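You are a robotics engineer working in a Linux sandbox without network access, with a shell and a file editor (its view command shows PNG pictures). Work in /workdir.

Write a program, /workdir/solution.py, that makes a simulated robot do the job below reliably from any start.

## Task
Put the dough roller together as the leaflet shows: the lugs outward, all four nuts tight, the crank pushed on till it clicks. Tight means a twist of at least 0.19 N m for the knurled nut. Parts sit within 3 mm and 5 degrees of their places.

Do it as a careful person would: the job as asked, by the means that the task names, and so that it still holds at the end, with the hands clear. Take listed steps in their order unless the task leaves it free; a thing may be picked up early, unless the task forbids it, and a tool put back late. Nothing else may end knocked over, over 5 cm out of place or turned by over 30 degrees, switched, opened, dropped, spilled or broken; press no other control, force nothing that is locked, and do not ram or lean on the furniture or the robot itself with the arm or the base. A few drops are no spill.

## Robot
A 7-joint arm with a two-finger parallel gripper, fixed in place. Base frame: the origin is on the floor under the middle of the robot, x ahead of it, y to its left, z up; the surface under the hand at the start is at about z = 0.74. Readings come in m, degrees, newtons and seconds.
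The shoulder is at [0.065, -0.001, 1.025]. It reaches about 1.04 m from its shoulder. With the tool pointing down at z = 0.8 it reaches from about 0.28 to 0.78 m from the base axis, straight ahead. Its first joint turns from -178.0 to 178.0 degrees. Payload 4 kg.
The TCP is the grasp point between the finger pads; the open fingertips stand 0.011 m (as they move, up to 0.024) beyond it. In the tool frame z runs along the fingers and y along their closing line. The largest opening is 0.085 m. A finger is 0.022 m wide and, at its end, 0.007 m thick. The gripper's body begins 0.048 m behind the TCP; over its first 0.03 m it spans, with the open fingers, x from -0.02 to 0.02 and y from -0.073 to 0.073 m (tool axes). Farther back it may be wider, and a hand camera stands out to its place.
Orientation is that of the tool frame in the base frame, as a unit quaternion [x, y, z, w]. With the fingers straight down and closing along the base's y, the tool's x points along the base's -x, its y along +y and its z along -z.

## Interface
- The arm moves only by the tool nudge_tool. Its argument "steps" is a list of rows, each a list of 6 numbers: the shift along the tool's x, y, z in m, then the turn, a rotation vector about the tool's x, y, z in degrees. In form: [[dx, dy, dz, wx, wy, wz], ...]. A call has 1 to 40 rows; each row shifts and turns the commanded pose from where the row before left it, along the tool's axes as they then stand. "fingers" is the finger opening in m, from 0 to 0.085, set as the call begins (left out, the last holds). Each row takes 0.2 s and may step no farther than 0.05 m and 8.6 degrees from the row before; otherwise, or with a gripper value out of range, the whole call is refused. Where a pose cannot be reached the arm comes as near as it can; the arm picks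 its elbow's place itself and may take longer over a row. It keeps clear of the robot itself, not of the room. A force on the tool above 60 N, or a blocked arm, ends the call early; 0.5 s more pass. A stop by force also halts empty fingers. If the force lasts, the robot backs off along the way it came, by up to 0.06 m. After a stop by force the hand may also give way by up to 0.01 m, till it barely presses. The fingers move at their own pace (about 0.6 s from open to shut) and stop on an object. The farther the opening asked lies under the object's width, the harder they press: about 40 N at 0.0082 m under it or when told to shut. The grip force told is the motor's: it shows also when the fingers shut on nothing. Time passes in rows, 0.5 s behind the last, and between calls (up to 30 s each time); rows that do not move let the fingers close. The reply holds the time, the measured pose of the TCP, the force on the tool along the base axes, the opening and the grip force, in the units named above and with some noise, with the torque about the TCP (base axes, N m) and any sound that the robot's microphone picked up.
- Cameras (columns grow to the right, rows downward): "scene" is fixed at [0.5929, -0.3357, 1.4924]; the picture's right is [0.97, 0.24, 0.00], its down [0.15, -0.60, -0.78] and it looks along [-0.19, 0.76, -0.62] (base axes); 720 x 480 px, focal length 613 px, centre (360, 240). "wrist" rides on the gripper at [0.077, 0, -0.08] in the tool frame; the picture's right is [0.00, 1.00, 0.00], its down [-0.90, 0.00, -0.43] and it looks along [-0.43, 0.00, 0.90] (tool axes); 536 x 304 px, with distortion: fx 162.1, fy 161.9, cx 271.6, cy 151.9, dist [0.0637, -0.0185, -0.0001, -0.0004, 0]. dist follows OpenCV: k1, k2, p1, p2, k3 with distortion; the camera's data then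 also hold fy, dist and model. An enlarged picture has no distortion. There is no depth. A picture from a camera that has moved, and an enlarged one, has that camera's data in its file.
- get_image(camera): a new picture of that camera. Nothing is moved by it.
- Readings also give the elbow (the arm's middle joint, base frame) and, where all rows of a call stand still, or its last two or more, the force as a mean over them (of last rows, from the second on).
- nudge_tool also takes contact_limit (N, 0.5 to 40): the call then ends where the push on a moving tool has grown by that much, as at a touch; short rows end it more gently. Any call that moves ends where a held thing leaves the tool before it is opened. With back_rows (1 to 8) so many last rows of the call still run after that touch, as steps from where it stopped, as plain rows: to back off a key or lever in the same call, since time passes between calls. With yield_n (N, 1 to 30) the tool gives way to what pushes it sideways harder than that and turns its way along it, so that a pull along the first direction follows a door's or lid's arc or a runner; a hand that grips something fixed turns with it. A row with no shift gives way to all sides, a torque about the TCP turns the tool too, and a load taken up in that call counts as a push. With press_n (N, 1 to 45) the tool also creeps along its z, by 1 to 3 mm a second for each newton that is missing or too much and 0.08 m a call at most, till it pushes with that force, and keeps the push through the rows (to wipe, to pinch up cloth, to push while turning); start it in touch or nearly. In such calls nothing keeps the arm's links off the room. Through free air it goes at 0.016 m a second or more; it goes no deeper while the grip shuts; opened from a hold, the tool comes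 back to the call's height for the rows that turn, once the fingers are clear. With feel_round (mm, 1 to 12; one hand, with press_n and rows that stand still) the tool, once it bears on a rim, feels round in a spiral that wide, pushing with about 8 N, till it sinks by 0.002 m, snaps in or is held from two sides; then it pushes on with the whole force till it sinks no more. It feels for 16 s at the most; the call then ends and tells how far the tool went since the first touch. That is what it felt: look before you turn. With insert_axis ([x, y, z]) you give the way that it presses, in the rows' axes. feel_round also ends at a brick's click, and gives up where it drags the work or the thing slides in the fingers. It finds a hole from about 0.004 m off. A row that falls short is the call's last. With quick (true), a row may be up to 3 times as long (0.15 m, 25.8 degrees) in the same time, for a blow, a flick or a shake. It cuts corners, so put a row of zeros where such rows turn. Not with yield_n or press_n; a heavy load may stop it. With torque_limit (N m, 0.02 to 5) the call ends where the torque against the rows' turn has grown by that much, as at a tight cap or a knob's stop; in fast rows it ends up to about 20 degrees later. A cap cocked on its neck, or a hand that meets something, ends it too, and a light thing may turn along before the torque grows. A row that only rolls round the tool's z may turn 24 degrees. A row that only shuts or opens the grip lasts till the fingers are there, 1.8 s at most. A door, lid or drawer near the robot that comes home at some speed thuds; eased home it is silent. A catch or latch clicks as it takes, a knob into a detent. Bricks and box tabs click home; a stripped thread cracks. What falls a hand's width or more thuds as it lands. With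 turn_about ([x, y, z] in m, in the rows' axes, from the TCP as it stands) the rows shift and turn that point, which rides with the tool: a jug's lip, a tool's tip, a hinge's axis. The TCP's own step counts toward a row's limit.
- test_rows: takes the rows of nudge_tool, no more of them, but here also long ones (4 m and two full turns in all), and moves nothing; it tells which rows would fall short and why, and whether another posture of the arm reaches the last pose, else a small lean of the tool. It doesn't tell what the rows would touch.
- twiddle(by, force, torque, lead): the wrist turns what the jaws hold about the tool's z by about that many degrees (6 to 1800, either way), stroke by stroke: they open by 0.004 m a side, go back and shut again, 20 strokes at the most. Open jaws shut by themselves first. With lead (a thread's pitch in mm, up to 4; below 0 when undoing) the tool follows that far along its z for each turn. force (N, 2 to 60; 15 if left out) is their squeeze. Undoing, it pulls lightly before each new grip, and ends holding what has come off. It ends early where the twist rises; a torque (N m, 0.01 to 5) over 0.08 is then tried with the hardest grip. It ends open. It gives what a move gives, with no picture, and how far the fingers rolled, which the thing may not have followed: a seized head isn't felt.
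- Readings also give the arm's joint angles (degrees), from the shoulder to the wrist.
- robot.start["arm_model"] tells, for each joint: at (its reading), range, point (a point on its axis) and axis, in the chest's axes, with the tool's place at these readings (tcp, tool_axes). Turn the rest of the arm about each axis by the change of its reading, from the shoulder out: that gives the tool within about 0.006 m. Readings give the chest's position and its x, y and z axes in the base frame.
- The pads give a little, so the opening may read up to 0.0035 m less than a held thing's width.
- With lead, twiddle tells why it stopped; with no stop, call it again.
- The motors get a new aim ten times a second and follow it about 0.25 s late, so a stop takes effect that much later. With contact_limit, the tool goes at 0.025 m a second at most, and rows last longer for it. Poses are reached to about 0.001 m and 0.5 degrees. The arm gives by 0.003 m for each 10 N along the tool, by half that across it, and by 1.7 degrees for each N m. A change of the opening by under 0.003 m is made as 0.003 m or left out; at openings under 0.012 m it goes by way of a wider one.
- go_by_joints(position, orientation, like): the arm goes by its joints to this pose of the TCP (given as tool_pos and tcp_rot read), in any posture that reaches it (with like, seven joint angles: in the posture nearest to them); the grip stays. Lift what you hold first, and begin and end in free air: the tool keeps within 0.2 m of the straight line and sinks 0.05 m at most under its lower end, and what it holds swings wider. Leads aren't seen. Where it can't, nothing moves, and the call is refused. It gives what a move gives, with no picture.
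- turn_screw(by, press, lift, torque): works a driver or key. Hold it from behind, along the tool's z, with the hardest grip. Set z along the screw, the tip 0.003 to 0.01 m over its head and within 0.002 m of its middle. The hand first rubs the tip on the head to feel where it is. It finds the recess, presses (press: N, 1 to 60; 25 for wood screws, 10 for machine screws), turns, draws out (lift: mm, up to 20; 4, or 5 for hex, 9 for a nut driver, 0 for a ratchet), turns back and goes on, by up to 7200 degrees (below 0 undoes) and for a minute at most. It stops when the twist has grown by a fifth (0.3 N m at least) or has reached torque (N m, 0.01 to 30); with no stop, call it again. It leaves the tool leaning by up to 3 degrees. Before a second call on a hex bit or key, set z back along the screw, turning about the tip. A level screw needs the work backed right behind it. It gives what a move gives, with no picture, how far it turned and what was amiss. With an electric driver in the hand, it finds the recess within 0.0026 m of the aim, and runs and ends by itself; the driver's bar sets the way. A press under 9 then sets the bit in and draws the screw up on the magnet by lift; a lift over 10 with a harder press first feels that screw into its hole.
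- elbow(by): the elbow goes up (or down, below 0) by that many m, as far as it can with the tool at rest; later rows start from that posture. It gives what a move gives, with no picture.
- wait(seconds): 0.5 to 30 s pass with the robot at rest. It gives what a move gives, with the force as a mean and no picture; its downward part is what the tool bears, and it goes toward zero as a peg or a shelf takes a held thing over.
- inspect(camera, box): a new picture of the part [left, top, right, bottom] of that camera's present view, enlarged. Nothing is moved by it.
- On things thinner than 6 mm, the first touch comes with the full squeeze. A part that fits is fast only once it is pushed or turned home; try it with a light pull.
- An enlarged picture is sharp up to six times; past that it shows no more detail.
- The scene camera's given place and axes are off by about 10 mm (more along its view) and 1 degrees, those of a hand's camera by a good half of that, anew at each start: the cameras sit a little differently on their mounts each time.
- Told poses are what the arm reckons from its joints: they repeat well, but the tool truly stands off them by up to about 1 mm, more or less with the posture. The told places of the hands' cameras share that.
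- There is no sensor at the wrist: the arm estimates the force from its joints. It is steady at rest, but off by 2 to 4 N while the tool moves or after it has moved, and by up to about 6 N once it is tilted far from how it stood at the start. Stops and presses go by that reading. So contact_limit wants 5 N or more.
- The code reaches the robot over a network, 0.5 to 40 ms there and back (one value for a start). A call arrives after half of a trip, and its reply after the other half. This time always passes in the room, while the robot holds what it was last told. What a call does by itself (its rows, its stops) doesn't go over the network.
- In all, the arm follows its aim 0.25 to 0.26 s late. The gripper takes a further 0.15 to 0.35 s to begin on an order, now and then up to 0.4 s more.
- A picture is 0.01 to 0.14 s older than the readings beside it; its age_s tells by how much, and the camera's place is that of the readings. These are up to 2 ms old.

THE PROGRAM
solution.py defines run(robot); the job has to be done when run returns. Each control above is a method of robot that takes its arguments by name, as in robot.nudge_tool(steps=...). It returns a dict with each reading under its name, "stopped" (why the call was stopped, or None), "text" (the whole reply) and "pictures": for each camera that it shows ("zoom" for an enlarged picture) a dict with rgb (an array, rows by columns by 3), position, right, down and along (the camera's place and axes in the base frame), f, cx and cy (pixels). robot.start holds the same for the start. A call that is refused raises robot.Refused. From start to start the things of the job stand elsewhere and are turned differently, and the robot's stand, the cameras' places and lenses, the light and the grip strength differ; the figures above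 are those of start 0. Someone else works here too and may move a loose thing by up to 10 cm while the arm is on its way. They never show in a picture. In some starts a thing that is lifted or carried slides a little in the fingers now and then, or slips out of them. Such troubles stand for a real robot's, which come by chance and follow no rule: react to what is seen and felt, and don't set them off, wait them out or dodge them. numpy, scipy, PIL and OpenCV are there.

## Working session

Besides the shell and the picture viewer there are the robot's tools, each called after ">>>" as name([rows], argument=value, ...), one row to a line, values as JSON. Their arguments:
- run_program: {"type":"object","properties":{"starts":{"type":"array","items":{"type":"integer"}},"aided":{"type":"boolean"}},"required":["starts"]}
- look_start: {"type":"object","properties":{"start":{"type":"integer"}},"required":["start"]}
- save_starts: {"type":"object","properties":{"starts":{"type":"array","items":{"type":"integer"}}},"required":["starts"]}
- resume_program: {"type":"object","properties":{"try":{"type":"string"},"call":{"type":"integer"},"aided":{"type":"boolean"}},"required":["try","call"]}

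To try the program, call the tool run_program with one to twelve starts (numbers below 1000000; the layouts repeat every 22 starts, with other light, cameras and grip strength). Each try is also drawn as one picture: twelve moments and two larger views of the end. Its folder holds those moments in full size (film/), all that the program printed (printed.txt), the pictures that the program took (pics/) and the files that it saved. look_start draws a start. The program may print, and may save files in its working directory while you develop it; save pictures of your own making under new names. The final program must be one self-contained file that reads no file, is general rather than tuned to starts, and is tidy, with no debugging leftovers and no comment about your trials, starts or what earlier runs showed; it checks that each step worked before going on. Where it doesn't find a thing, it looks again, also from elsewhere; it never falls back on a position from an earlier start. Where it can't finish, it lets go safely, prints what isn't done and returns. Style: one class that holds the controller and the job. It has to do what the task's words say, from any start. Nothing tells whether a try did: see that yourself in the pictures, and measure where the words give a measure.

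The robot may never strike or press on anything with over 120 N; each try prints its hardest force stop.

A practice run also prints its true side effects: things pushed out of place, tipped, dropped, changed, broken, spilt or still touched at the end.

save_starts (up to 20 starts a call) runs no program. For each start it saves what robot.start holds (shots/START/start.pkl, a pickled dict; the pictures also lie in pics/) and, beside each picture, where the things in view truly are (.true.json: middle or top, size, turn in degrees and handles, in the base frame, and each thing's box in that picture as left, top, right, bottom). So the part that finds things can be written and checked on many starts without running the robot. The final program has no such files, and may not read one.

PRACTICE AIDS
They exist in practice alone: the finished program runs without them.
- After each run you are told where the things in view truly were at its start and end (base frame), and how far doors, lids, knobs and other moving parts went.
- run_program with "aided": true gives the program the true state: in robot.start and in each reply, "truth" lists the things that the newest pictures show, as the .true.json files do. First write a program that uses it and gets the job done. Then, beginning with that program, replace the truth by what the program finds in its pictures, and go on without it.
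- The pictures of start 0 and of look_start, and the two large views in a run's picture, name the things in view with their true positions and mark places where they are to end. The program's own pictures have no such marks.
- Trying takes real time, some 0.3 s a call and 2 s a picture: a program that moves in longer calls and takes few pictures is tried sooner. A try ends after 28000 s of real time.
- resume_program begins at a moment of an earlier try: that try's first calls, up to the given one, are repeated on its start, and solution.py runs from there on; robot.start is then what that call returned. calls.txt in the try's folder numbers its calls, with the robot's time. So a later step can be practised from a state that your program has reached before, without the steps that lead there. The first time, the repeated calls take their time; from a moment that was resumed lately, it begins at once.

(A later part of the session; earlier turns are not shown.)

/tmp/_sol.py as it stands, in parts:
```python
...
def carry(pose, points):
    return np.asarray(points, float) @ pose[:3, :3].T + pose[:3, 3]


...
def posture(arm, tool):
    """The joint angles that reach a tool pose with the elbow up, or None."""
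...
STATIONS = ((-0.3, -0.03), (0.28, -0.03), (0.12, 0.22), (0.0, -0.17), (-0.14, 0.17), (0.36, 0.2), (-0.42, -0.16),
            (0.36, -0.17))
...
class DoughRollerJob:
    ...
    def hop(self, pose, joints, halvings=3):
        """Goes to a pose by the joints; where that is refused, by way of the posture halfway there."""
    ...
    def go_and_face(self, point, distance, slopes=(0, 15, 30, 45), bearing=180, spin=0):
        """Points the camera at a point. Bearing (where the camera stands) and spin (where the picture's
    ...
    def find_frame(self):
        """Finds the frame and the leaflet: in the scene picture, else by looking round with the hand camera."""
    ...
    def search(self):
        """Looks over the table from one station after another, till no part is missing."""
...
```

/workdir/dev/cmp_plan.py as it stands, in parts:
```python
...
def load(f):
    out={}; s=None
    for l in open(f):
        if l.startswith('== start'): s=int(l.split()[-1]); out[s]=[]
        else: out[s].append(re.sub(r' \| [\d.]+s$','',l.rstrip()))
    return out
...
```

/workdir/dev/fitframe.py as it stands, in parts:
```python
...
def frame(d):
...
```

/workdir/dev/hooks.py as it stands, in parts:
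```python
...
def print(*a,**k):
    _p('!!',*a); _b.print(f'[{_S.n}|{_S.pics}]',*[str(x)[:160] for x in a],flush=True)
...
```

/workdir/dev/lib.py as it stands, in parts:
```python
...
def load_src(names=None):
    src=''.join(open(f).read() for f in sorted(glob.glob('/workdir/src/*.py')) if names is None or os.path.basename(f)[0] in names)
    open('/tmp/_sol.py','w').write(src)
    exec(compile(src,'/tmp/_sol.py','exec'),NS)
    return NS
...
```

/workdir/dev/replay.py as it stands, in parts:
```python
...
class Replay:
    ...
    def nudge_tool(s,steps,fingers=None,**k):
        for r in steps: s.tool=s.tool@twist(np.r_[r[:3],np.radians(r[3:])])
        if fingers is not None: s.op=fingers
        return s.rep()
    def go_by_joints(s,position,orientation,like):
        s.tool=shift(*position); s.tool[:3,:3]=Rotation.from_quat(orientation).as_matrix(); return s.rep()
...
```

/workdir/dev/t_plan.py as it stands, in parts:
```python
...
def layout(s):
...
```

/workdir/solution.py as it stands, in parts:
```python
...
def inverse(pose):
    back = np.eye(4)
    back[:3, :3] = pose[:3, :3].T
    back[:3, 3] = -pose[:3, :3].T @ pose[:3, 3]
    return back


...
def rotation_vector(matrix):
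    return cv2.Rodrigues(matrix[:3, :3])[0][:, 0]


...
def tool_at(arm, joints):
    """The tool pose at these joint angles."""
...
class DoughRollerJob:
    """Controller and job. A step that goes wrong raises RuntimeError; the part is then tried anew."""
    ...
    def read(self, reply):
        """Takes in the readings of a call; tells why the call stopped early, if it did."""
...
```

View /workdir/runs/023_start1000/film.png

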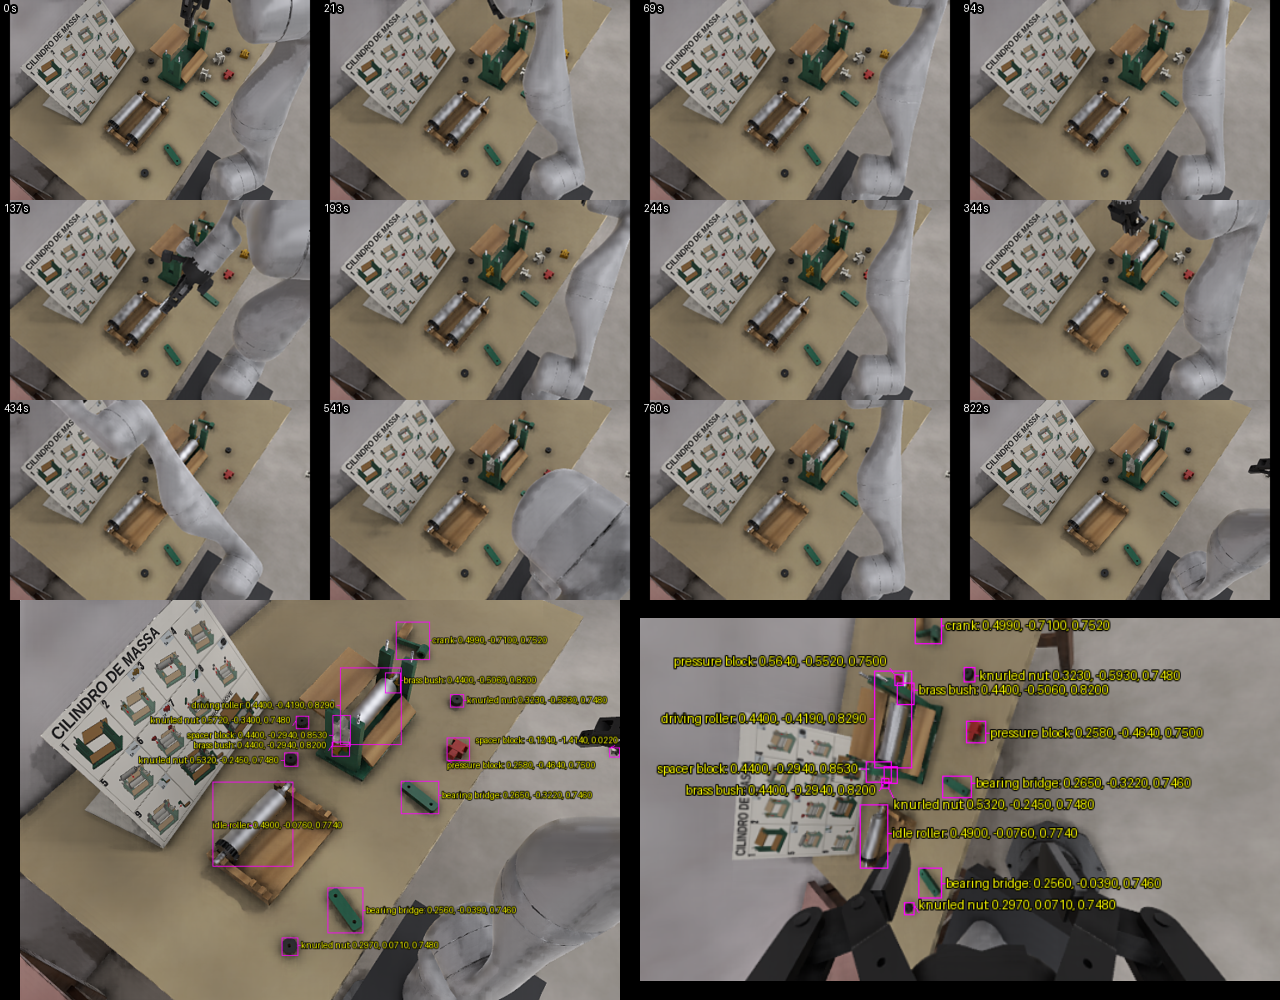

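```bash
cd /workdir && awk -F'[][|]' '$2+0>=60 && $2+0<=104' runs/023_start9/log.txt | cut -c1-250; sed -n 86,110p runs/023_start9/calls.txt | cut -c1-260; echo; grep -n "REFUSED\|searched\|search \[" runs/023_start9/log.txt | cut -c1-200 | sed -n 8,60p; grep -c REFUSED runs/023_*/log.txt runs/019_*/log.txt
```

```text
[ 63| 30] recognise 1 ('spacer',) [87.0, -254.0, 15.0] [[0.22, 0.2, 0.16]] -> None 0.1s
[ 64| 31] recognise 1 ('bridge', 'crank') [257.0, 118.0, 15.0] [[0.33, 0.33, 0.23], [0.57, 0.25, 0.21]] -> ('crank', '[241.5, 100.0, 12.1] yaw 1.1 tilt 0.1', 'err [0.7, -1.1, -0.4] yaw -89.0 vs 1.0 tilt 90') 0.7s
[ 65| 32] recognise 1 ('bush',) [-19.0, -110.0, 15.0] [[0.66, 0.46, 0.27]] -> ('bush', '[-25.0, -110.4, 0.0] yaw 0.7 tilt 0.1', 'err [0.4, 0.8, -0.4] yaw -89.5 vs -89.0 tilt 0') 0.2s
[ 66| 33] recognise 1 ('pressure block',) [177.0, 33.0, 15.0] [[0.75, 0.58, 0.29]] -> ('pressure block', '[182.4, 29.3, 0.2] yaw 137.5 tilt 0.1', 'err [0.5, -0.5, -0.3] yaw 47.4 vs 48.0 tilt 0') 0.2s
[ 66| 33] scan 8 -> 11 missing ['bush', 'spacer', 'pressure block', 'nut']
[ 71| 35] recognise 1 ('spacer',) [-100.0, -28.0, 15.0] [[0.0, 0.0, 0.0]] -> None 0.2s
[ 71| 35] scan 11 -> 11 missing ['bush', 'spacer', 'pressure block', 'nut']
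[ 76| 37] recognise 1 ('bush',) [333.0, 221.0, 15.0] [[0.83, 0.59, 0.24]] -> ('bush', '[335.8, 215.6, 0.1] yaw 110.5 tilt 0.1', 'err [0.8, 0.2, -0.4] yaw 20.4 vs 20.0 tilt 0') 0.2s
[ 77| 38] recognise 1 ('nut',) [114.0, 446.0, 15.0] [[0.11, 0.0]] -> None 0.0s
[ 77| 38] scan 11 -> 12 missing ['spacer', 'pressure block', 'nut']
[ 82| 40] recognise 1 ('driving roller', 'idle roller') [-678.0, 22.0, 15.0] [[0.28, 0.27, 0.16], [0.28, 0.28, 0.2]] -> None 0.7s
[ 82| 40] scan 12 -> 12 missing ['spacer', 'pressure block', 'nut']
[ 86| 41] scan 12 -> 12 missing ['spacer', 'pressure block', 'nut']
[ 89| 42] scan 12 -> 12 missing ['spacer', 'pressure block', 'nut']
[ 91| 42] REFUSED go_by_joints it found no way there; nothing moved
[ 93| 42] REFUSED go_by_joints it found no way there; nothing moved
[ 94| 42] REFUSED go_by_joints it found no way there; nothing moved
[ 95| 42] REFUSED go_by_joints it found no way there; nothing moved
[ 97| 42] REFUSED go_by_joints it found no way there; nothing moved
[ 99| 42] REFUSED go_by_joints it found no way there; nothing moved
[100| 42] REFUSED go_by_joints it found no way there; nothing moved
[102| 42] REFUSED go_by_joints it found no way there; nothing moved
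[104| 42] !! bush: the hand did not get where it was to go (None)
86 102.6 s get_image
87 103.8 s nudge_tool
88 104.7 s nudge_tool
89 104.7 s get_image
90 105.9 s nudge_tool
91 111.3 s go_by_joints
92 113.1 s nudge_tool
93 116.2 s nudge_tool
94 119.5 s nudge_tool
95 121.1 s nudge_tool
96 121.8 s nudge_tool
97 122.5 s nudge_tool
98 123.2 s nudge_tool
99 123.9 s nudge_tool
100 124.6 s nudge_tool
101 130.8 s go_by_joints
102 131.7 s nudge_tool
103 131.7 s get_image
104 132.8 s nudge_tool
105 133.8 s nudge_tool
106 133.8 s get_image
107 134.8 s nudge_tool
108 137.5 s go_by_joints
109 138.4 s nudge_tool
110 138.4 s get_image

41:[100| 42] REFUSED go_by_joints it found no way there; nothing moved
42:[102| 42] REFUSED go_by_joints it found no way there; nothing moved
46:[107| 42] search ['spacer', 'pressure block', 'nut'] mishap [-300.0, -30.0, 0.0]
65:[248| 86] REFUSED go_by_joints it found no way there; nothing moved
66:[250| 86] REFUSED go_by_joints it found no way there; nothing moved
67:[251| 86] REFUSED go_by_joints it found no way there; nothing moved
68:[252| 86] REFUSED go_by_joints it found no way there; nothing moved
69:[254| 86] REFUSED go_by_joints it found no way there; nothing moved
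70:[256| 86] REFUSED go_by_joints it found no way there; nothing moved
71:[257| 86] REFUSED go_by_joints it found no way there; nothing moved
72:[259| 86] REFUSED go_by_joints it found no way there; nothing moved
76:[264| 86] search ['spacer', 'pressure block', 'nut'] mishap [-300.0, -30.0, 0.0]
98:[427|138] searched; unfound set() [('leaflet', '[-347.6, 183.3, 0.0] yaw 11.5 tilt 0.0'), ('cradle', '[-333.5, 9.0, -0.0] yaw 2.6 tilt 0.1')]
129:[493|152] REFUSED go_by_joints it found no way there; nothing moved
130:[494|152] REFUSED go_by_joints it found no way there; nothing moved
256:[684|193] search ['pressure block'] mishap [248.0, 0.0, 0.0]
259:[705|200] searched; unfound set() [('leaflet', '[-347.6, 183.3, 0.0] yaw 11.5 tilt 0.0'), ('cradle', '[-333.5, 9.0, -0.0] yaw 2.6 tilt 0.1')]
290:[768|214] search ['bridge'] mishap [-425.0, -159.0, -0.0]
293:[777|217] searched; unfound set() [('leaflet', '[-347.6, 183.3, 0.0] yaw 11.5 tilt 0.0'), ('cradle', '[-333.5, 9.0, -0.0] yaw 2.6 tilt 0.1')]
runs/023_start1000/log.txt:0
runs/023_start1003/log.txt:0
runs/023_start17/log.txt:8
runs/023_start18/log.txt:1
runs/023_start6/log.txt:0
runs/023_start9/log.txt:18
runs/019_start15/log.txt:0
runs/019_start16/log.txt:0
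runs/019_start17/log.txt:4
runs/019_start18/log.txt:0
runs/019_start19/log.txt:0
runs/019_start6/log.txt:0
```

```bash
cd /workdir && sed -n 1,22p runs/023_start9/log.txt | cut -c1-220;  sed -n 44,98p runs/023_start9/log.txt | grep -v REFUSED | cut -c1-220; grep -B3 -A3 REFUSED runs/023_start17/log.txt | cut -c1-200 | head -30
```

```text
[ 30|  8] calibrated 6 views share 0.7 frame [0.4406, 0.3004, 0.7396] -90.12 x [12.8, -0.5, -0.2, 0.7, 0.7, -3.1, 6.4, 6.2, -15.5, -1.7, 3.2, 4.0]
[ 30|  8] search ['bush', 'driving roller', 'spacer', 'idle roller', 'pressure block', 'bridge', 'nut', 'crank'] mishap False
[ 38| 11] recognise 1 ('driving roller', 'idle roller') [-320.0, -35.0, 15.0] [[0.68, 0.49, 0.28], [0.68, 0.57, 0.3]] -> ('driving roller', '[-331.5, -35.3, 33.8] yaw 2.7 tilt 0.1', 'err [0.9, 0.1, -0.4] yaw -87.4 vs -17
[ 40| 13] recognise 1 ('driving roller', 'idle roller') [-331.0, 60.0, 15.0] [[0.58, 0.45, 0.27], [0.64, 0.5, 0.32]] -> ('idle roller', '[-335.8, 54.6, 33.8] yaw 2.5 tilt 0.1', 'err [0.9, 0.2, -0.3] yaw -87.7 vs -177.0 t
[ 41| 14] recognise 1 ('driving roller', 'idle roller') [-661.0, -6.0, 15.0] [[0.31, 0.27, 0.27], [0.36, 0.29, 0.21]] -> None 0.8s
[ 42| 15] recognise 1 ('spacer',) [-142.0, -70.0, 15.0] [[0.05, 0.05, 0.03]] -> None 0.2s
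[ 43| 16] recognise 1 ('bridge', 'crank') [-264.0, -129.0, 15.0] [[0.83, 0.83, 0.23], [0.29, 0.28, 0.24]] -> ('bridge', '[-264.6, -130.7, -0.0] yaw -153.5 tilt 0.1', 'err [0.5, 0.3, -0.3] yaw 116.3 vs -64.0 tilt 0') 0.9s
[ 44| 17] recognise 1 ('bridge', 'crank') [-481.0, -135.0, 15.0] [[0.61, 0.61, 0.27], [0.23, 0.16, 0.15]] -> ('bridge', '[-485.0, -137.0, -0.1] yaw 64.4 tilt 0.1', 'err [0.7, 0.8, -0.2] yaw -25.7 vs 154.0 tilt 0') 0.9s
[ 45| 18] recognise 1 ('nut',) [-140.0, -65.0, 15.0] [[0.59, 0.0]] -> ('nut', '[-139.3, -66.9, -0.0] yaw 90.1 tilt 0.1', 'err [0.0, -0.1, -0.4] yaw -0.0 vs -122.0 tilt 0') 0.0s
[ 46| 19] recognise 1 ('nut',) [6.0, 232.0, 15.0] [[0.51, 0.0]] -> ('nut', '[7.3, 233.3, -0.1] yaw 90.4 tilt 0.1', 'err [0.9, -0.4, -0.4] yaw 0.2 vs -176.0 tilt 0') 0.1s
[ 47| 20] recognise 1 ('nut',) [-666.0, -104.0, 15.0] [[0.23, 0.0]] -> None 0.0s
[ 47| 20] scan 0 -> 6 missing ['bush', 'spacer', 'pressure block', 'nut', 'crank']
[ 52| 22] recognise 1 ('driving roller', 'idle roller') [-209.0, 343.0, 15.0] [[0.27, 0.26, 0.21], [0.32, 0.3, 0.25]] -> None 0.8s
[ 53| 23] recognise 1 ('spacer',) [65.0, 325.0, 15.0] [[0.8, 0.62, 0.23]] -> ('spacer', '[71.6, 318.8, 0.1] yaw 169.5 tilt 0.1', 'err [1.0, -0.1, -0.2] yaw 79.4 vs 79.0 tilt 0') 0.2s
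[ 54| 24] recognise 1 ('nut',) [143.0, 446.0, 15.0] [[0.13, 0.0]] -> None 0.0s
[ 55| 25] recognise 1 ('nut',) [128.0, 199.0, 15.0] [[0.7, 0.0]] -> ('nut', '[126.9, 199.7, 0.0] yaw 89.9 tilt 0.1', 'err [1.0, 0.1, -0.3] yaw -0.2 vs -116.0 tilt 0') 0.0s
[ 56| 26] recognise 1 ('nut',) [-19.0, 447.0, 15.0] [[0.12, 0.0]] -> None 0.0s
[ 57| 27] recognise 1 ('nut',) [-90.0, 447.0, 15.0] [[0.11, 0.0]] -> None 0.0s
[ 58| 28] recognise 1 ('nut',) [47.0, 446.0, 15.0] [[0.12, 0.0]] -> None 0.0s
[ 58| 28] scan 6 -> 8 missing ['bush', 'spacer', 'pressure block', 'nut', 'crank']
[ 63| 30] recognise 1 ('spacer',) [87.0, -254.0, 15.0] [[0.22, 0.2, 0.16]] -> None 0.1s
[ 64| 31] recognise 1 ('bridge', 'crank') [257.0, 118.0, 15.0] [[0.33, 0.33, 0.23], [0.57, 0.25, 0.21]] -> ('crank', '[241.5, 100.0, 12.1] yaw 1.1 tilt 0.1', 'err [0.7, -1.1, -0.4] yaw -89.0 vs 1.0 tilt 90') 0.7s
[105| 42] !! backing out: the hand did not get where it was to go (None)
[106| 42] !! backing out: the hand did not get where it was to go (None)
[107| 42] search ['spacer', 'pressure block', 'nut'] mishap [-300.0, -30.0, 0.0]
[111| 43] scan 12 -> 12 missing ['spacer', 'pressure block', 'nut']
[114| 44] scan 12 -> 12 missing ['spacer', 'pressure block', 'nut']
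[118| 45] scan 12 -> 12 missing ['spacer', 'pressure block', 'nut']
[123| 47] recognise 1 ['spacer'] [-213.0, 345.0, 10.0] [[0.0]] -> None 0.1s
[129| 49] recognise 1 ['nut'] [-22.0, 449.0, 10.0] [[0.11, 0.0]] -> None 0.0s
[135| 51] recognise 1 ['nut'] [54.0, 450.0, 10.0] [[0.13, 0.0]] -> None 0.0s
[141| 53] recognise 1 ['nut'] [159.0, 449.0, 10.0] [[0.18, 0.0]] -> None 0.0s
[147| 55] recognise 1 ['nut'] [402.0, 448.0, 10.0] [[0.16, 0.0]] -> None 0.0s
[152| 56] scan 12 -> 12 missing ['spacer', 'pressure block', 'nut']
[169| 62] recognise 3 ['nut'] [286.0, 18.0, 10.0] [[0.17, 0.17, 0.16]] -> None 1.7s
[174| 63] scan 12 -> 12 missing ['spacer', 'pressure block', 'nut']
[178| 64] scan 12 -> 12 missing ['spacer', 'pressure block', 'nut']
[183| 66] recognise 1 ['nut'] [129.0, 449.0, 10.0] [[0.12, 0.0]] -> None 0.0s
[201| 72] recognise 3 ['nut'] [251.0, 448.0, 10.0] [[0.35, 0.33, 0.31]] -> None 1.9s
[219| 78] recognise 3 ['nut'] [289.0, 448.0, 10.0] [[0.36, 0.35, 0.33]] -> None 1.8s
[224| 79] scan 12 -> 12 missing ['spacer', 'pressure block', 'nut']
[241| 85] recognise 3 ['nut'] [-647.0, -139.0, 55.0] [[0.25, 0.25, 0.22]] -> None 1.6s
[246| 86] scan 12 -> 12 missing ['spacer', 'pressure block', 'nut']
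[261| 86] !! bush: the hand did not get where it was to go (None)
[262| 86] !! backing out: the hand did not get where it was to go (None)
[263| 86] !! backing out: the hand did not get where it was to go (None)
[264| 86] search ['spacer', 'pressure block', 'nut'] mishap [-300.0, -30.0, 0.0]
[268| 87] scan 12 -> 12 missing ['spacer', 'pressure block', 'nut']
[271| 88] scan 12 -> 12 missing ['spacer', 'pressure block', 'nut']
[275| 89] scan 12 -> 12 missing ['spacer', 'pressure block', 'nut']
[280| 91] recognise 1 ['spacer'] [-212.0, 345.0, 10.0] [[0.0]] -> None 0.1s
[286| 93] recognise 1 ['nut'] [-79.0, 449.0, 10.0] [[0.15, 0.0]] -> None 0.0s
[292| 95] recognise 1 ['nut'] [-13.0, 449.0, 10.0] [[0.16, 0.0]] -> None 0.0s
[310|101] recognise 3 ['nut'] [249.0, 125.0, 10.0] [[0.1, 0.1, 0.1]] -> None 1.7s
[316|103] recognise 1 ['nut'] [59.0, 450.0, 10.0] [[0.14, 0.0]] -> None 0.0s
[322|105] recognise 1 ['nut'] [151.0, 448.0, 10.0] [[0.18, 0.0]] -> None 0.0s
[327|106] scan 12 -> 12 missing ['spacer', 'pressure block', 'nut']
[331|107] scan 12 -> 12 missing ['spacer', 'pressure block', 'nut']
[348|113] recognise 3 ['spacer'] [283.0, 21.0, 10.0] [[0.73, 0.73, 0.58]] -> ('spacer', '[291.9, 15.0, 0.6] yaw -76.6 tilt 0.2', 'err [0.4, 0.5, 0.0] yaw -166.7 vs -166.0 tilt 0') 6.9s
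[353|114] scan 13 -> 13 missing ['pressure block', 'nut']
[370|120] recognise 3 ['nut'] [289.0, 448.0, 10.0] [[0.36, 0.35, 0.35]] -> None 1.8s
[375|121] scan 13 -> 13 missing ['pressure block', 'nut']
[392|127] recognise 3 ['nut'] [-652.0, -139.0, 46.0] [[0.2, 0.19, 0.19]] -> None 1.7s
[397|128] scan 13 -> 13 missing ['pressure block', 'nut']
[400|129] scan 13 -> 13 missing ['pressure block', 'nut']
[404|130] scan 13 -> 13 missing ['pressure block', 'nut']
[415|134] recognise 2 ['pressure block'] [118.0, -123.0, 14.0] [[0.7, 0.7, 0.52]] -> ('pressure block', '[113.3, -119.6, 0.3] yaw -39.6 tilt 0.4', 'err [1.1, -0.4, -0.2] yaw -129.7 vs -129.0 tilt 0') 6.8s
[427|138] recognise 2 ['nut'] [183.0, -87.0, 14.0] [[0.59, 0.58, 0.57]] -> ('nut', '[182.9, -87.7, 0.2] yaw -158.0 tilt 0.4', 'err [0.5, 0.7, -0.4] yaw 111.9 vs 71.0 tilt 0') 1.3s
[427|138] searched; unfound set() [('leaflet', '[-347.6, 183.3, 0.0] yaw 11.5 tilt 0.0'), ('cradle', '[-333.5, 9.0, -0.0] yaw 2.6 tilt 0.1')]
[  8|  3] REFUSED go_by_joints it found no way there; nothing moved
[ 10|  3] REFUSED go_by_joints it found no way there; nothing moved
[ 12|  3] REFUSED go_by_joints it found no way there; nothing moved
[ 14|  3] REFUSED go_by_joints it found no way there; nothing moved
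[ 37|  8] calibrated 6 views share 0.78 frame [0.3825, 0.3828, 0.7393] -44.93 x [-0.1, -0.4, -0.7, 1.1, 0.3, 5.5, 6.5, 1.3, 24.4, 0.1, -2.9, 4.7]
[ 37|  8] search ['bush', 'driving roller', 'spacer', 'idle roller', 'pressure block', 'bridge', 'nut', 'crank'] mishap False
[ 45| 11] recognise 1 ('driving roller', 'idle roller') [-334.0, 32.0, 15.0] [[0.75, 0.46, 0.36], [0.76, 0.6, 0.34]] -> ('driving roller', '[-344.8, 30.8, 33.9] yaw -11.4 tilt 0.1', 'err [0.5, 1.3, -0
--
[353|109] choose pressure block STAGE w44 cost 229 at [407.8, -86.8, 20.0] yaw -40.3 tilt 179.5 lean 25>49 j4 42 j7 2 2.1s
[360|111] sight_lying True [0.76, 0.76, 0.76, 0.64] [407.6, -87.7, 20.3] yaw -40.6 tilt 179.5 err [-0.2, 0.0, -0.7] yaw -85.5 vs -85.0 tilt 180
[366|112] sight_held share 0.81 0.81 287 moved [-0.4, 0.0, -0.2] 0.3 0.2s [321.0, -181.3, 323.3] yaw -40.6 tilt 179.4 err [-0.7, 0.6, -0.7] yaw -85.6 vs -85.0 tilt 180
[367|112] REFUSED go_by_joints it found no way there; nothing moved
[369|112] REFUSED go_by_joints it found no way there; nothing moved
[373|112]    . nudge_tool 10 {'contact_limit': 6.0} t 690.8 F [0.8, 0.9, 1.4] T [-0.42, 0.34, 0.04] op 0.0439 35.4 j [-17.0, 65.0, 3.0, 128.0, 45.0, -76.0, 8.0] | stopped in row 10: touch
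[375|112] set down pressure block [388.8, -82.3, 18.0] yaw -15.1 tilt 90.1 lean 65>-105 j4 128 j7 10 kept True
[375|112] choose pressure block STAGE w44 cost 46 at [388.8, -82.3, 18.0] yaw -15.1 tilt 90.1 lean 25>75 j4 43 j7 19 1.7s
[380|114] recognise 1 ('driving roller', 'idle roller') [114.0, -265.0, 15.0] [[0.28, 0.21, 0.17], [0.3, 0.26, 0.26]] -> None 0.8s
[383|115] sight_lying True [0.81, 0.81, 0.81, 0.58] [387.5, -84.2, 18.3] yaw -15.6 tilt 90.1 err [-0.6, 0.6, -0.6] yaw -60.5 vs -61.0 tilt 90
[389|116] sight_held share 0.89 0.91 224 moved [-0.8, -0.0, 0.0] 1.1 0.2s [321.0, -177.5, 314.8] yaw -15.2 tilt 89.2 err [-0.7, 0.3, -1.1] yaw -60.1 vs -60.0 tilt 90
[390|116] REFUSED go_by_joints it found no way there; nothing moved
[392|116] REFUSED go_by_joints it found no way there; nothing moved
[396|116]    . nudge_tool 10 {'contact_limit': 6.0} t 745.0 F [1.7, 0.6, 0.8] T [-0.3, 0.12, 0.14] op 0.0439 35.8 j [-16.0, 65.0, 4.0, 127.0, 45.0, -74.0, 7.0] | stopped in row 10: touch
[398|116] set down pressure block [391.4, -72.7, -0.0] yaw -15.1 tilt 0.1 lean 64>-105 j4 127 j7 9 kept True
[398|116] choose pressure block seat w15 cost 23 at [391.4, -72.7, -0.0] yaw -15.1 tilt 0.1 lean 0>108 j4 80 j7 117 0.9s
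```

```bash
cd /workdir && ls runs/023_start9/pics | grep "wrist.png" | head -14; cat dev/pics.py; python3 dev/pics.py 023_start9 2 $(ls runs/023_start9/pics | grep "wrist.png" | sed -n 3,10p | cut -d_ -f1 | sed 's/^0*//')
```

```text
000_wrist.png
005_wrist.png
043_wrist.png
060_wrist.png
072_wrist.png
081_wrist.png
087_wrist.png
094_wrist.png
100_wrist.png
1021_wrist.png
103_wrist.png
128_wrist.png
131_wrist.png
136_wrist.png
import sys; sys.path.insert(0,'/workdir/dev')
from lib import *
run=sys.argv[1]; ims=[]
for n in sys.argv[3:]:
    p=pic(run,int(n)); im=p['rgb'].copy(); cv2.putText(im,p['name'],(3,12),0,.4,(255,255,0),1); ims.append(im)
tile(ims,'/workdir/dev/m.png',int(sys.argv[2]))
```

View /workdir/dev/m.png

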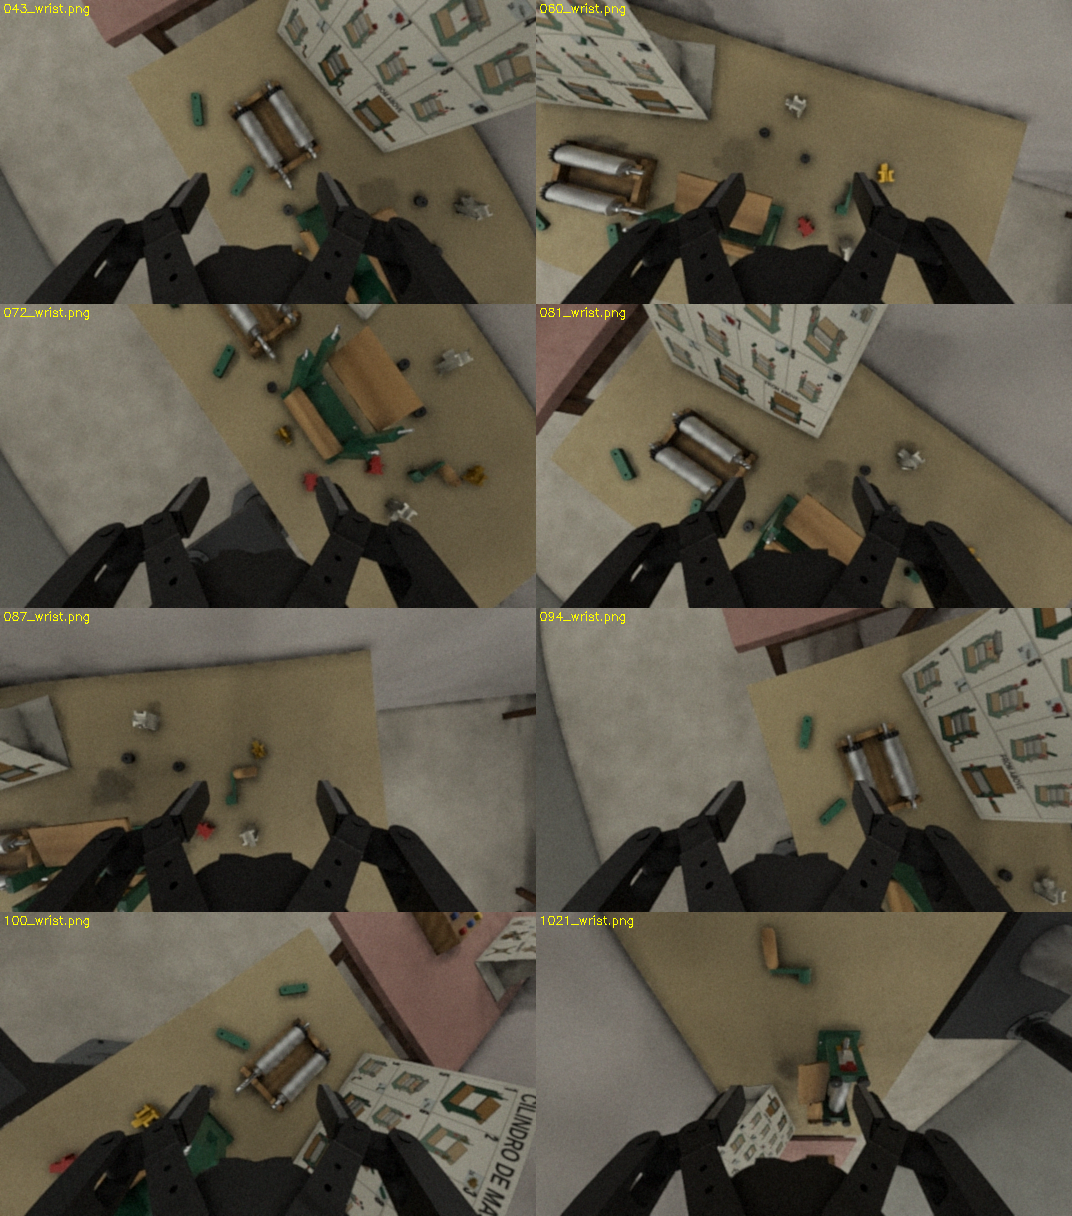

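```bash
cd /workdir && cat > dev/t_stations.py <<'EOF'
import sys; args=sys.argv[1:]; sys.argv=sys.argv[:1]
from t_plan import *
for s in map(int,args):
    job=layout(s); got=[]
    job.fly=lambda way:got.append(way); job.descend=lambda *a:None
    print('== layout',s)
    for spin in (0,80,-80):
        row=[]
        for st in carry(job.frame.pose,[(x,y,0) for x,y in STATIONS]):
            ok=job.go_and_face(st,0.42,spin=spin)
            if len(args)==1: print(spin,np.round(st[:2],2),ok and (np.round(got[-1][-1][:3,3],2).tolist(),np.round(posture(job.arm,got[-1][-1])).tolist()))
            row.append('#' if ok else '.')
        if len(args)>1: print(''.join(row),end=' ')
    print()
EOF
python3 dev/t_stations.py 9; python3 dev/t_stations.py 0 1 2 3 4 5 6 7 8 9 10 11 12 13 14 15 16 17 18 19 | paste - - ; sed -n 84,102p runs/023_start9/calls.txt | tr '\n' ';'
```

```text
== layout 9
0 [0.41 0.6 ] ([0.39, 0.57, 1.07], [60.0, 31.0, 0.0, 66.0, -0.0, 58.0, 0.0])
0 [0.41 0.02] False
0 [0.66 0.18] ([0.63, 0.17, 1.07], [17.0, 21.0, 0.0, 81.0, -0.0, 52.0, 0.0])
0 [0.27 0.3 ] ([0.25, 0.27, 1.07], [55.0, -14.0, 0.0, 120.0, -0.0, 49.0, 0.0])
0 [0.61 0.44] ([0.58, 0.42, 1.07], [39.0, 32.0, 0.0, 63.0, -0.0, 59.0, 0.0])
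0 [ 0.64 -0.06] ([0.61, -0.05, 1.07], [-6.0, 15.0, 0.0, 90.0, -0.0, 49.0, 0.0])
0 [0.28 0.72] ([0.27, 0.69, 1.07], [73.0, 40.0, 0.0, 49.0, -0.0, 65.0, 0.0])
0 [ 0.27 -0.06] False
80 [0.41 0.6 ] ([0.4, 0.51, 1.07], [42.0, 33.0, 0.0, 65.0, -31.0, 74.0, 108.0])
80 [0.41 0.02] ([0.41, -0.01, 1.07], [-24.0, 8.0, 0.0, 99.0, -25.0, 82.0, 113.0])
80 [0.66 0.18] ([0.66, 0.15, 1.07], [1.0, 47.0, 0.0, 36.0, -26.0, 99.0, 92.0])
80 [0.27 0.3 ] ([0.29, 0.28, 1.07], [29.0, 10.0, 0.0, 96.0, -25.0, 82.0, 111.0])
80 [0.61 0.44] ([0.56, 0.36, 1.07], [21.0, 34.0, 0.0, 62.0, -31.0, 75.0, 107.0])
80 [ 0.64 -0.06] ([0.63, -0.09, 1.07], [-22.0, 39.0, 0.0, 52.0, -25.0, 92.0, 96.0])
80 [0.28 0.72] ([0.29, 0.63, 1.07], [57.0, 42.0, 0.0, 48.0, -30.0, 80.0, 103.0])
80 [ 0.27 -0.06] ([0.25, -0.09, 1.07], [-57.0, -7.0, 0.0, 114.0, -22.0, 87.0, 125.0])
-80 [0.41 0.6 ] ([0.34, 0.54, 1.07], [78.0, 33.0, 0.0, 65.0, 31.0, 74.0, -108.0])
-80 [0.41 0.02] ([0.4, 0.06, 1.07], [31.0, 8.0, 0.0, 99.0, 25.0, 82.0, -113.0])
-80 [0.66 0.18] ([0.64, 0.21, 1.07], [32.0, 47.0, 0.0, 36.0, 26.0, 99.0, -92.0])
-80 [0.27 0.3 ] ([0.24, 0.32, 1.07], [81.0, 10.0, 0.0, 96.0, 25.0, 82.0, -111.0])
-80 [0.61 0.44] ([0.52, 0.42, 1.07], [56.0, 34.0, 0.0, 62.0, 31.0, 75.0, -107.0])
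-80 [ 0.64 -0.06] ([0.64, -0.02, 1.07], [11.0, 39.0, 0.0, 52.0, 25.0, 92.0, -96.0])
-80 [0.28 0.72] ([0.22, 0.65, 1.07], [89.0, 42.0, 0.0, 48.0, 30.0, 80.0, -103.0])
-80 [ 0.27 -0.06] ([0.27, -0.02, 1.07], [26.0, -7.0, 0.0, 114.0, 22.0, 87.0, -125.0])

== layout 0	######## ######## ######## 
== layout 1	###.#### ######## ######## 
== layout 2	###.#### ######## ######## 
== layout 3	###.#### ######## ######## 
== layout 4	###.#### ######## ######## 
== layout 5	######## ######## ######## 
== layout 6	######## ######## ######## 
== layout 7	######.# ######## ######## 
== layout 8	###.#### ######## ######## 
== layout 9	#.#####. ######## ######## 
== layout 10	######.# ######## ######## 
== layout 11	######## ######## ######## 
== layout 12	###.#### ######## ######## 
== layout 13	######## ######## ######## 
== layout 14	######## ######## ######## 
== layout 15	###.#### ######## ######## 
== layout 16	#######. ######## ######## 
== layout 17	###.#### ######## ######## 
== layout 18	######## ######## ######## 
== layout 19	######## ######## ######## 
84 101.7 s go_by_joints;85 102.6 s nudge_tool;86 102.6 s get_image;87 103.8 s nudge_tool;88 104.7 s nudge_tool;89 104.7 s get_image;90 105.9 s nudge_tool;91 111.3 s go_by_joints;92 113.1 s nudge_tool;93 116.2 s nudge_tool;94 119.5 s nudge_tool;95 121.1 s nudge_tool;96 121.8 s nudge_tool;97 122.5 s nudge_tool;98 123.2 s nudge_tool;99 123.9 s nudge_tool;100 124.6 s nudge_tool;101 130.8 s go_by_joints;102 131.7 s nudge_tool;
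```

```bash
cd /workdir && python3 - <<'EOF'
import pickle,numpy as np,sys
sys.argv=['x']; sys.path.insert(0,'dev')
from t_plan import *
S=pickle.load(open('runs/023_start9/states.pkl','rb')); job=layout(9)
for k in (39,40,41,42,43,44,84,85,86,87):
    t=S[k]['tool']; j=posture(job.arm,t); print(k,np.round(t[:3,3],3),j is not None and np.round(j))
print(job.arm.limits); print(job.robot.start['arm_model']['range'])
EOF
grep -h "go_by_joints\|nudge" runs/023_start9/log.txt | sed -n 1,14p | cut -c1-200; head -c 1500 runs/023_start9/printed.txt
```

```text
39 [0.271 0.688 1.056] [73. 40.  0. 52. -0. 62.  0.]
40 [0.271 0.688 1.056] [73. 40.  0. 52. -0. 62.  0.]
41 [0.397 0.507 1.043] [ 42.  34.   0.  69. -32.  70. 111.]
42 [0.396 0.507 1.044] [ 42.  34.   0.  69. -32.  70. 111.]
43 [0.393 0.571 1.056] [60. 31.  0. 69. -0. 54.  0.]
44 [0.393 0.571 1.056] [60. 31.  0. 68.  0. 55. -0.]
84 [0.332 0.768 1.006] [ 62.  45.   0.  74. -76.  23.  66.]
85 [0.332 0.768 1.006] [ 62.  45.   0.  74. -76.  23.  66.]
86 [0.396 0.507 1.044] [ 42.  34.   0.  69. -32.  70. 111.]
87 [0.392 0.571 1.055] [60. 31.  0. 69. -0. 54. -0.]
[[-167.  167.]
 [-120.  120.]
 [-169.  169.]
 [   8.  139.]
 [-169.  169.]
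 [-112.  112.]
 [-163.  163.]]
[[-175.0, 175.0], [-126.0, 126.0], [-175.0, 175.0], [2.0, 145.0], [-175.0, 175.0], [-117.0, 117.0], [-175.0, 175.0]]
[ 91| 42] REFUSED go_by_joints it found no way there; nothing moved
[ 93| 42] REFUSED go_by_joints it found no way there; nothing moved
[ 94| 42] REFUSED go_by_joints it found no way there; nothing moved
[ 95| 42] REFUSED go_by_joints it found no way there; nothing moved
[ 97| 42] REFUSED go_by_joints it found no way there; nothing moved
[ 99| 42] REFUSED go_by_joints it found no way there; nothing moved
[100| 42] REFUSED go_by_joints it found no way there; nothing moved
[102| 42] REFUSED go_by_joints it found no way there; nothing moved
[248| 86] REFUSED go_by_joints it found no way there; nothing moved
[250| 86] REFUSED go_by_joints it found no way there; nothing moved
[251| 86] REFUSED go_by_joints it found no way there; nothing moved
[252| 86] REFUSED go_by_joints it found no way there; nothing moved
[254| 86] REFUSED go_by_joints it found no way there; nothing moved
[256| 86] REFUSED go_by_joints it found no way there; nothing moved
[104|42] bush: the hand did not get where it was to go (None)
[105|42] backing out: the hand did not get where it was to go (None)
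[106|42] backing out: the hand did not get where it was to go (None)
[261|86] bush: the hand did not get where it was to go (None)
[262|86] backing out: the hand did not get where it was to go (None)
[263|86] backing out: the hand did not get where it was to go (None)
[625|181] idle roller: the idle roller did not go in
[683|193] pressure block: the pressure block has left the fingers
[767|214] bridge: the bridge has left the fingers
[977|257] The dough roller is put together.
[978|257] END wall 2087 cpu 135 fitted 15 clock 2522.8
```

```bash
cd /workdir && cat src/*.py > solution.py && cat >> solution.py <<'EOF'

def run(robot):
    import pickle
    job=DoughRollerJob.__new__(DoughRollerJob); job.robot=robot; job.held=None; job.clicked=False; job.table=0.74; job.way=[]
    job.arm=Record(**ARM)
    job.read(robot.nudge_tool(steps=[[0.0]*6]))
    print('at',job.reply['joint angles'],job.reply['tool_pos'])
    for J in ([-24,8,0,99,-25,82,113],[-8,14,0,90,-27,80,112],[9,21,0,82,-28,78,110],[-8,14,0,90,-27,80,112],[-24,8,0,99,-25,82,113],[-24,8,0,99,-25,82,60],[-24,8,0,99,-25,70,113]):
        J=np.array(J,float); P=tool_at(job.arm,J); m=inverse(job.tool)@P
        print('--',J.tolist(),np.round(P[:3,3],3))
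        print('  test:',robot.test_rows(steps=[[*map(float,m[:3,3]),*map(float,np.degrees(rotation_vector(m)))]])['text'][:500])
        try:
            job.read(robot.go_by_joints(position=P[:3,3].tolist(),orientation=Rotation.from_matrix(P[:3,:3]).as_quat().tolist(),like=J.tolist())); print('  ok',job.reply['joint angles'],job.reply['clock'])
        except robot.Refused as e: print('  refused',e)
EOF
python3 - <<'EOF' >> solution.py
import sys,pickle; sys.path.insert(0,'/workdir/dev')
from lib import *
a=load_src()['measure_arm'](pickle.load(open('/workdir/shots/9/start.pkl','rb')))
print(f"ARM=dict(shoulder=np.array({a.shoulder.tolist()}),upper={a.upper},fore={a.fore},hand={a.hand},limits=np.array({a.limits.tolist()}))")
EOF
tail -1 solution.py
```

```text
ARM=dict(shoulder=np.array([0.059899999999999995, -0.0001, 1.0248]),upper=0.42074082283515096,fore=0.31444567098308096,hand=0.3095002746363885,limits=np.array([[-167.0, 167.0], [-120.0, 120.0], [-169.0, 169.0], [8.0, 139.0], [-169.0, 169.0], [-112.0, 112.0], [-163.0, 163.0]]))
```

>>> resume_program(try="023_start9", call=90, aided=true)

```text
start 9: the program ran to its end; ended at 124 s after 15 calls; force stops 0; side effects: none; picture: runs/024_start9/film.png
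truly, at the start (base frame, m): brass bush middle [0.33, 0.316, 0.75], turned -89.0 degrees; brass bush middle [0.663, -0.033, 0.75], turned 20.0 degrees; spacer block middle [0.446, 0.006, 0.763], turned -166.0 degrees; spacer block middle [0.76, 0.237, 0.763], turned 79.0 degrees; pressure block middle [0.314, 0.181, 0.75], turned -129.0 degrees; pressure block middle [0.475, 0.125, 0.75], turned 48.0 degrees; driving roller middle [0.406, 0.613, 0.774], turned -177.0 degrees; idle roller middle [0.495, 0.636, 0.774], turned -177.0 degrees; bearing bridge middle [0.304, 0.785, 0.746], turned 154.0 degrees; bearing bridge middle [0.31, 0.565, 0.746], turned -64.0 degrees; knurled nut middle [0.352, 0.117, 0.748], turned 71.0 degrees; knurled nut middle [0.673, 0.293, 0.748], turned -176.0 degrees; knurled nut middle [0.639, 0.173, 0.748], turned -116.0 degrees; knurled nut middle [0.374, 0.44, 0.748], turned -122.0 degrees; crank middle [0.573, 0.017, 0.752], turned 1.0 degrees
truly, at the end (base frame, m): brass bush middle [0.33, 0.316, 0.75], turned -89.0 degrees; brass bush middle [0.663, -0.033, 0.75], turned 20.0 degrees; spacer block middle [0.446, 0.006, 0.763], turned -166.0 degrees; spacer block middle [0.76, 0.237, 0.763], turned 79.0 degrees; pressure block middle [0.314, 0.181, 0.75], turned -129.0 degrees; pressure block middle [0.475, 0.125, 0.75], turned 48.0 degrees; driving roller middle [0.406, 0.613, 0.774], turned -177.0 degrees; idle roller middle [0.495, 0.636, 0.774], turned -177.0 degrees; bearing bridge middle [0.304, 0.785, 0.746], turned 154.0 degrees; bearing bridge middle [0.31, 0.565, 0.746], turned -64.0 degrees; knurled nut middle [0.352, 0.117, 0.748], turned 71.0 degrees; knurled nut middle [0.673, 0.293, 0.748], turned -176.0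 degrees; knurled nut middle [0.639, 0.173, 0.748], turned -116.0 degrees; knurled nut middle [0.374, 0.44, 0.748], turned -122.0 degrees; crank middle [0.573, 0.017, 0.752], turned 1.0 degrees
at [42.2, 33.1, 1.2, 65.0, -31.9, 74.6, 108.8] [0.3966, 0.5071, 1.0688]
-- [-24.0, 8.0, 0.0, 99.0, -25.0, 82.0, 113.0] [ 0.404 -0.012  1.071]
  test: every row is in reach
  ok [-22.7, 7.9, 1.9, 99.2, -25.2, 82.1, 113.7] 110.2
-- [-8.0, 14.0, 0.0, 90.0, -27.0, 80.0, 112.0] [0.469 0.082 1.08 ]
  test: every row is in reach
  ok [-8.3, 14.1, -0.2, 90.0, -27.0, 80.0, 112.2] 111.8
-- [9.0, 21.0, 0.0, 82.0, -28.0, 78.0, 110.0] [0.492 0.212 1.072]
  test: every row is in reach
  ok [7.5, 21.2, -1.8, 81.7, -27.4, 78.0, 109.8] 113.9
-- [-8.0, 14.0, 0.0, 90.0, -27.0, 80.0, 112.0] [0.469 0.082 1.08 ]
  test: every row is in reach
  ok [-8.0, 14.0, 0.7, 90.2, -27.4, 80.0, 112.9] 115.3
-- [-24.0, 8.0, 0.0, 99.0, -25.0, 82.0, 113.0] [ 0.404 -0.012  1.071]
  test: every row is in reach
  ok [-23.4, 7.9, 1.1, 99.2, -25.2, 81.9, 113.6] 116.8
-- [-24.0, 8.0, 0.0, 99.0, -25.0, 82.0, 60.0] [ 0.404 -0.012  1.071]
  test: every row is in reach
  ok [-23.7, 8.1, 0.5, 98.9, -25.0, 82.2, 60.4] 120.9
-- [-24.0, 8.0, 0.0, 99.0, -25.0, 70.0, 113.0] [ 0.46  -0.044  1.066]
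  test: every row is in reach
  ok [-27.1, 8.1, -3.4, 99.0, -24.4, 69.7, 112.7] 124.2
```

```bash
cd /workdir/dev && cat > r9.py <<'EOF'
from replay import *
job=DoughRollerJob(Replay('023_start9')); hop=job.hop; face=job.go_and_face
class Stop(BaseException): pass
def f(point,*a,**k):
    if getattr(job.robot,'last','')[:3]=='103': print('face',np.round(point,3),a,k)
    return face(point,*a,**k)
def h(pose,joints,*a):
    if getattr(job.robot,'last','')[:3]=='103':
        print('hop',np.round(pose[:3,3],3),np.round(pose[:3,2],2),np.round(joints),'from',np.round(job.reply['joint angles'])); raise Stop
    return hop(pose,joints,*a)
job.hop=h; job.go_and_face=f
try: job.find_frame(); job.search()
except Stop: pass
EOF
OMP_NUM_THREADS=1 python3 r9.py
```

```text
face [0.193 0.165 0.75 ] (0.38, (30, 20), 90) {}
hop [0.064 0.225 1.07 ] [ 0.62  0.05 -0.78] [132.  -0.   0. 116.  30.  90. -81.] from [ 42.  33.   0.  65. -31.  74. 108.]
```

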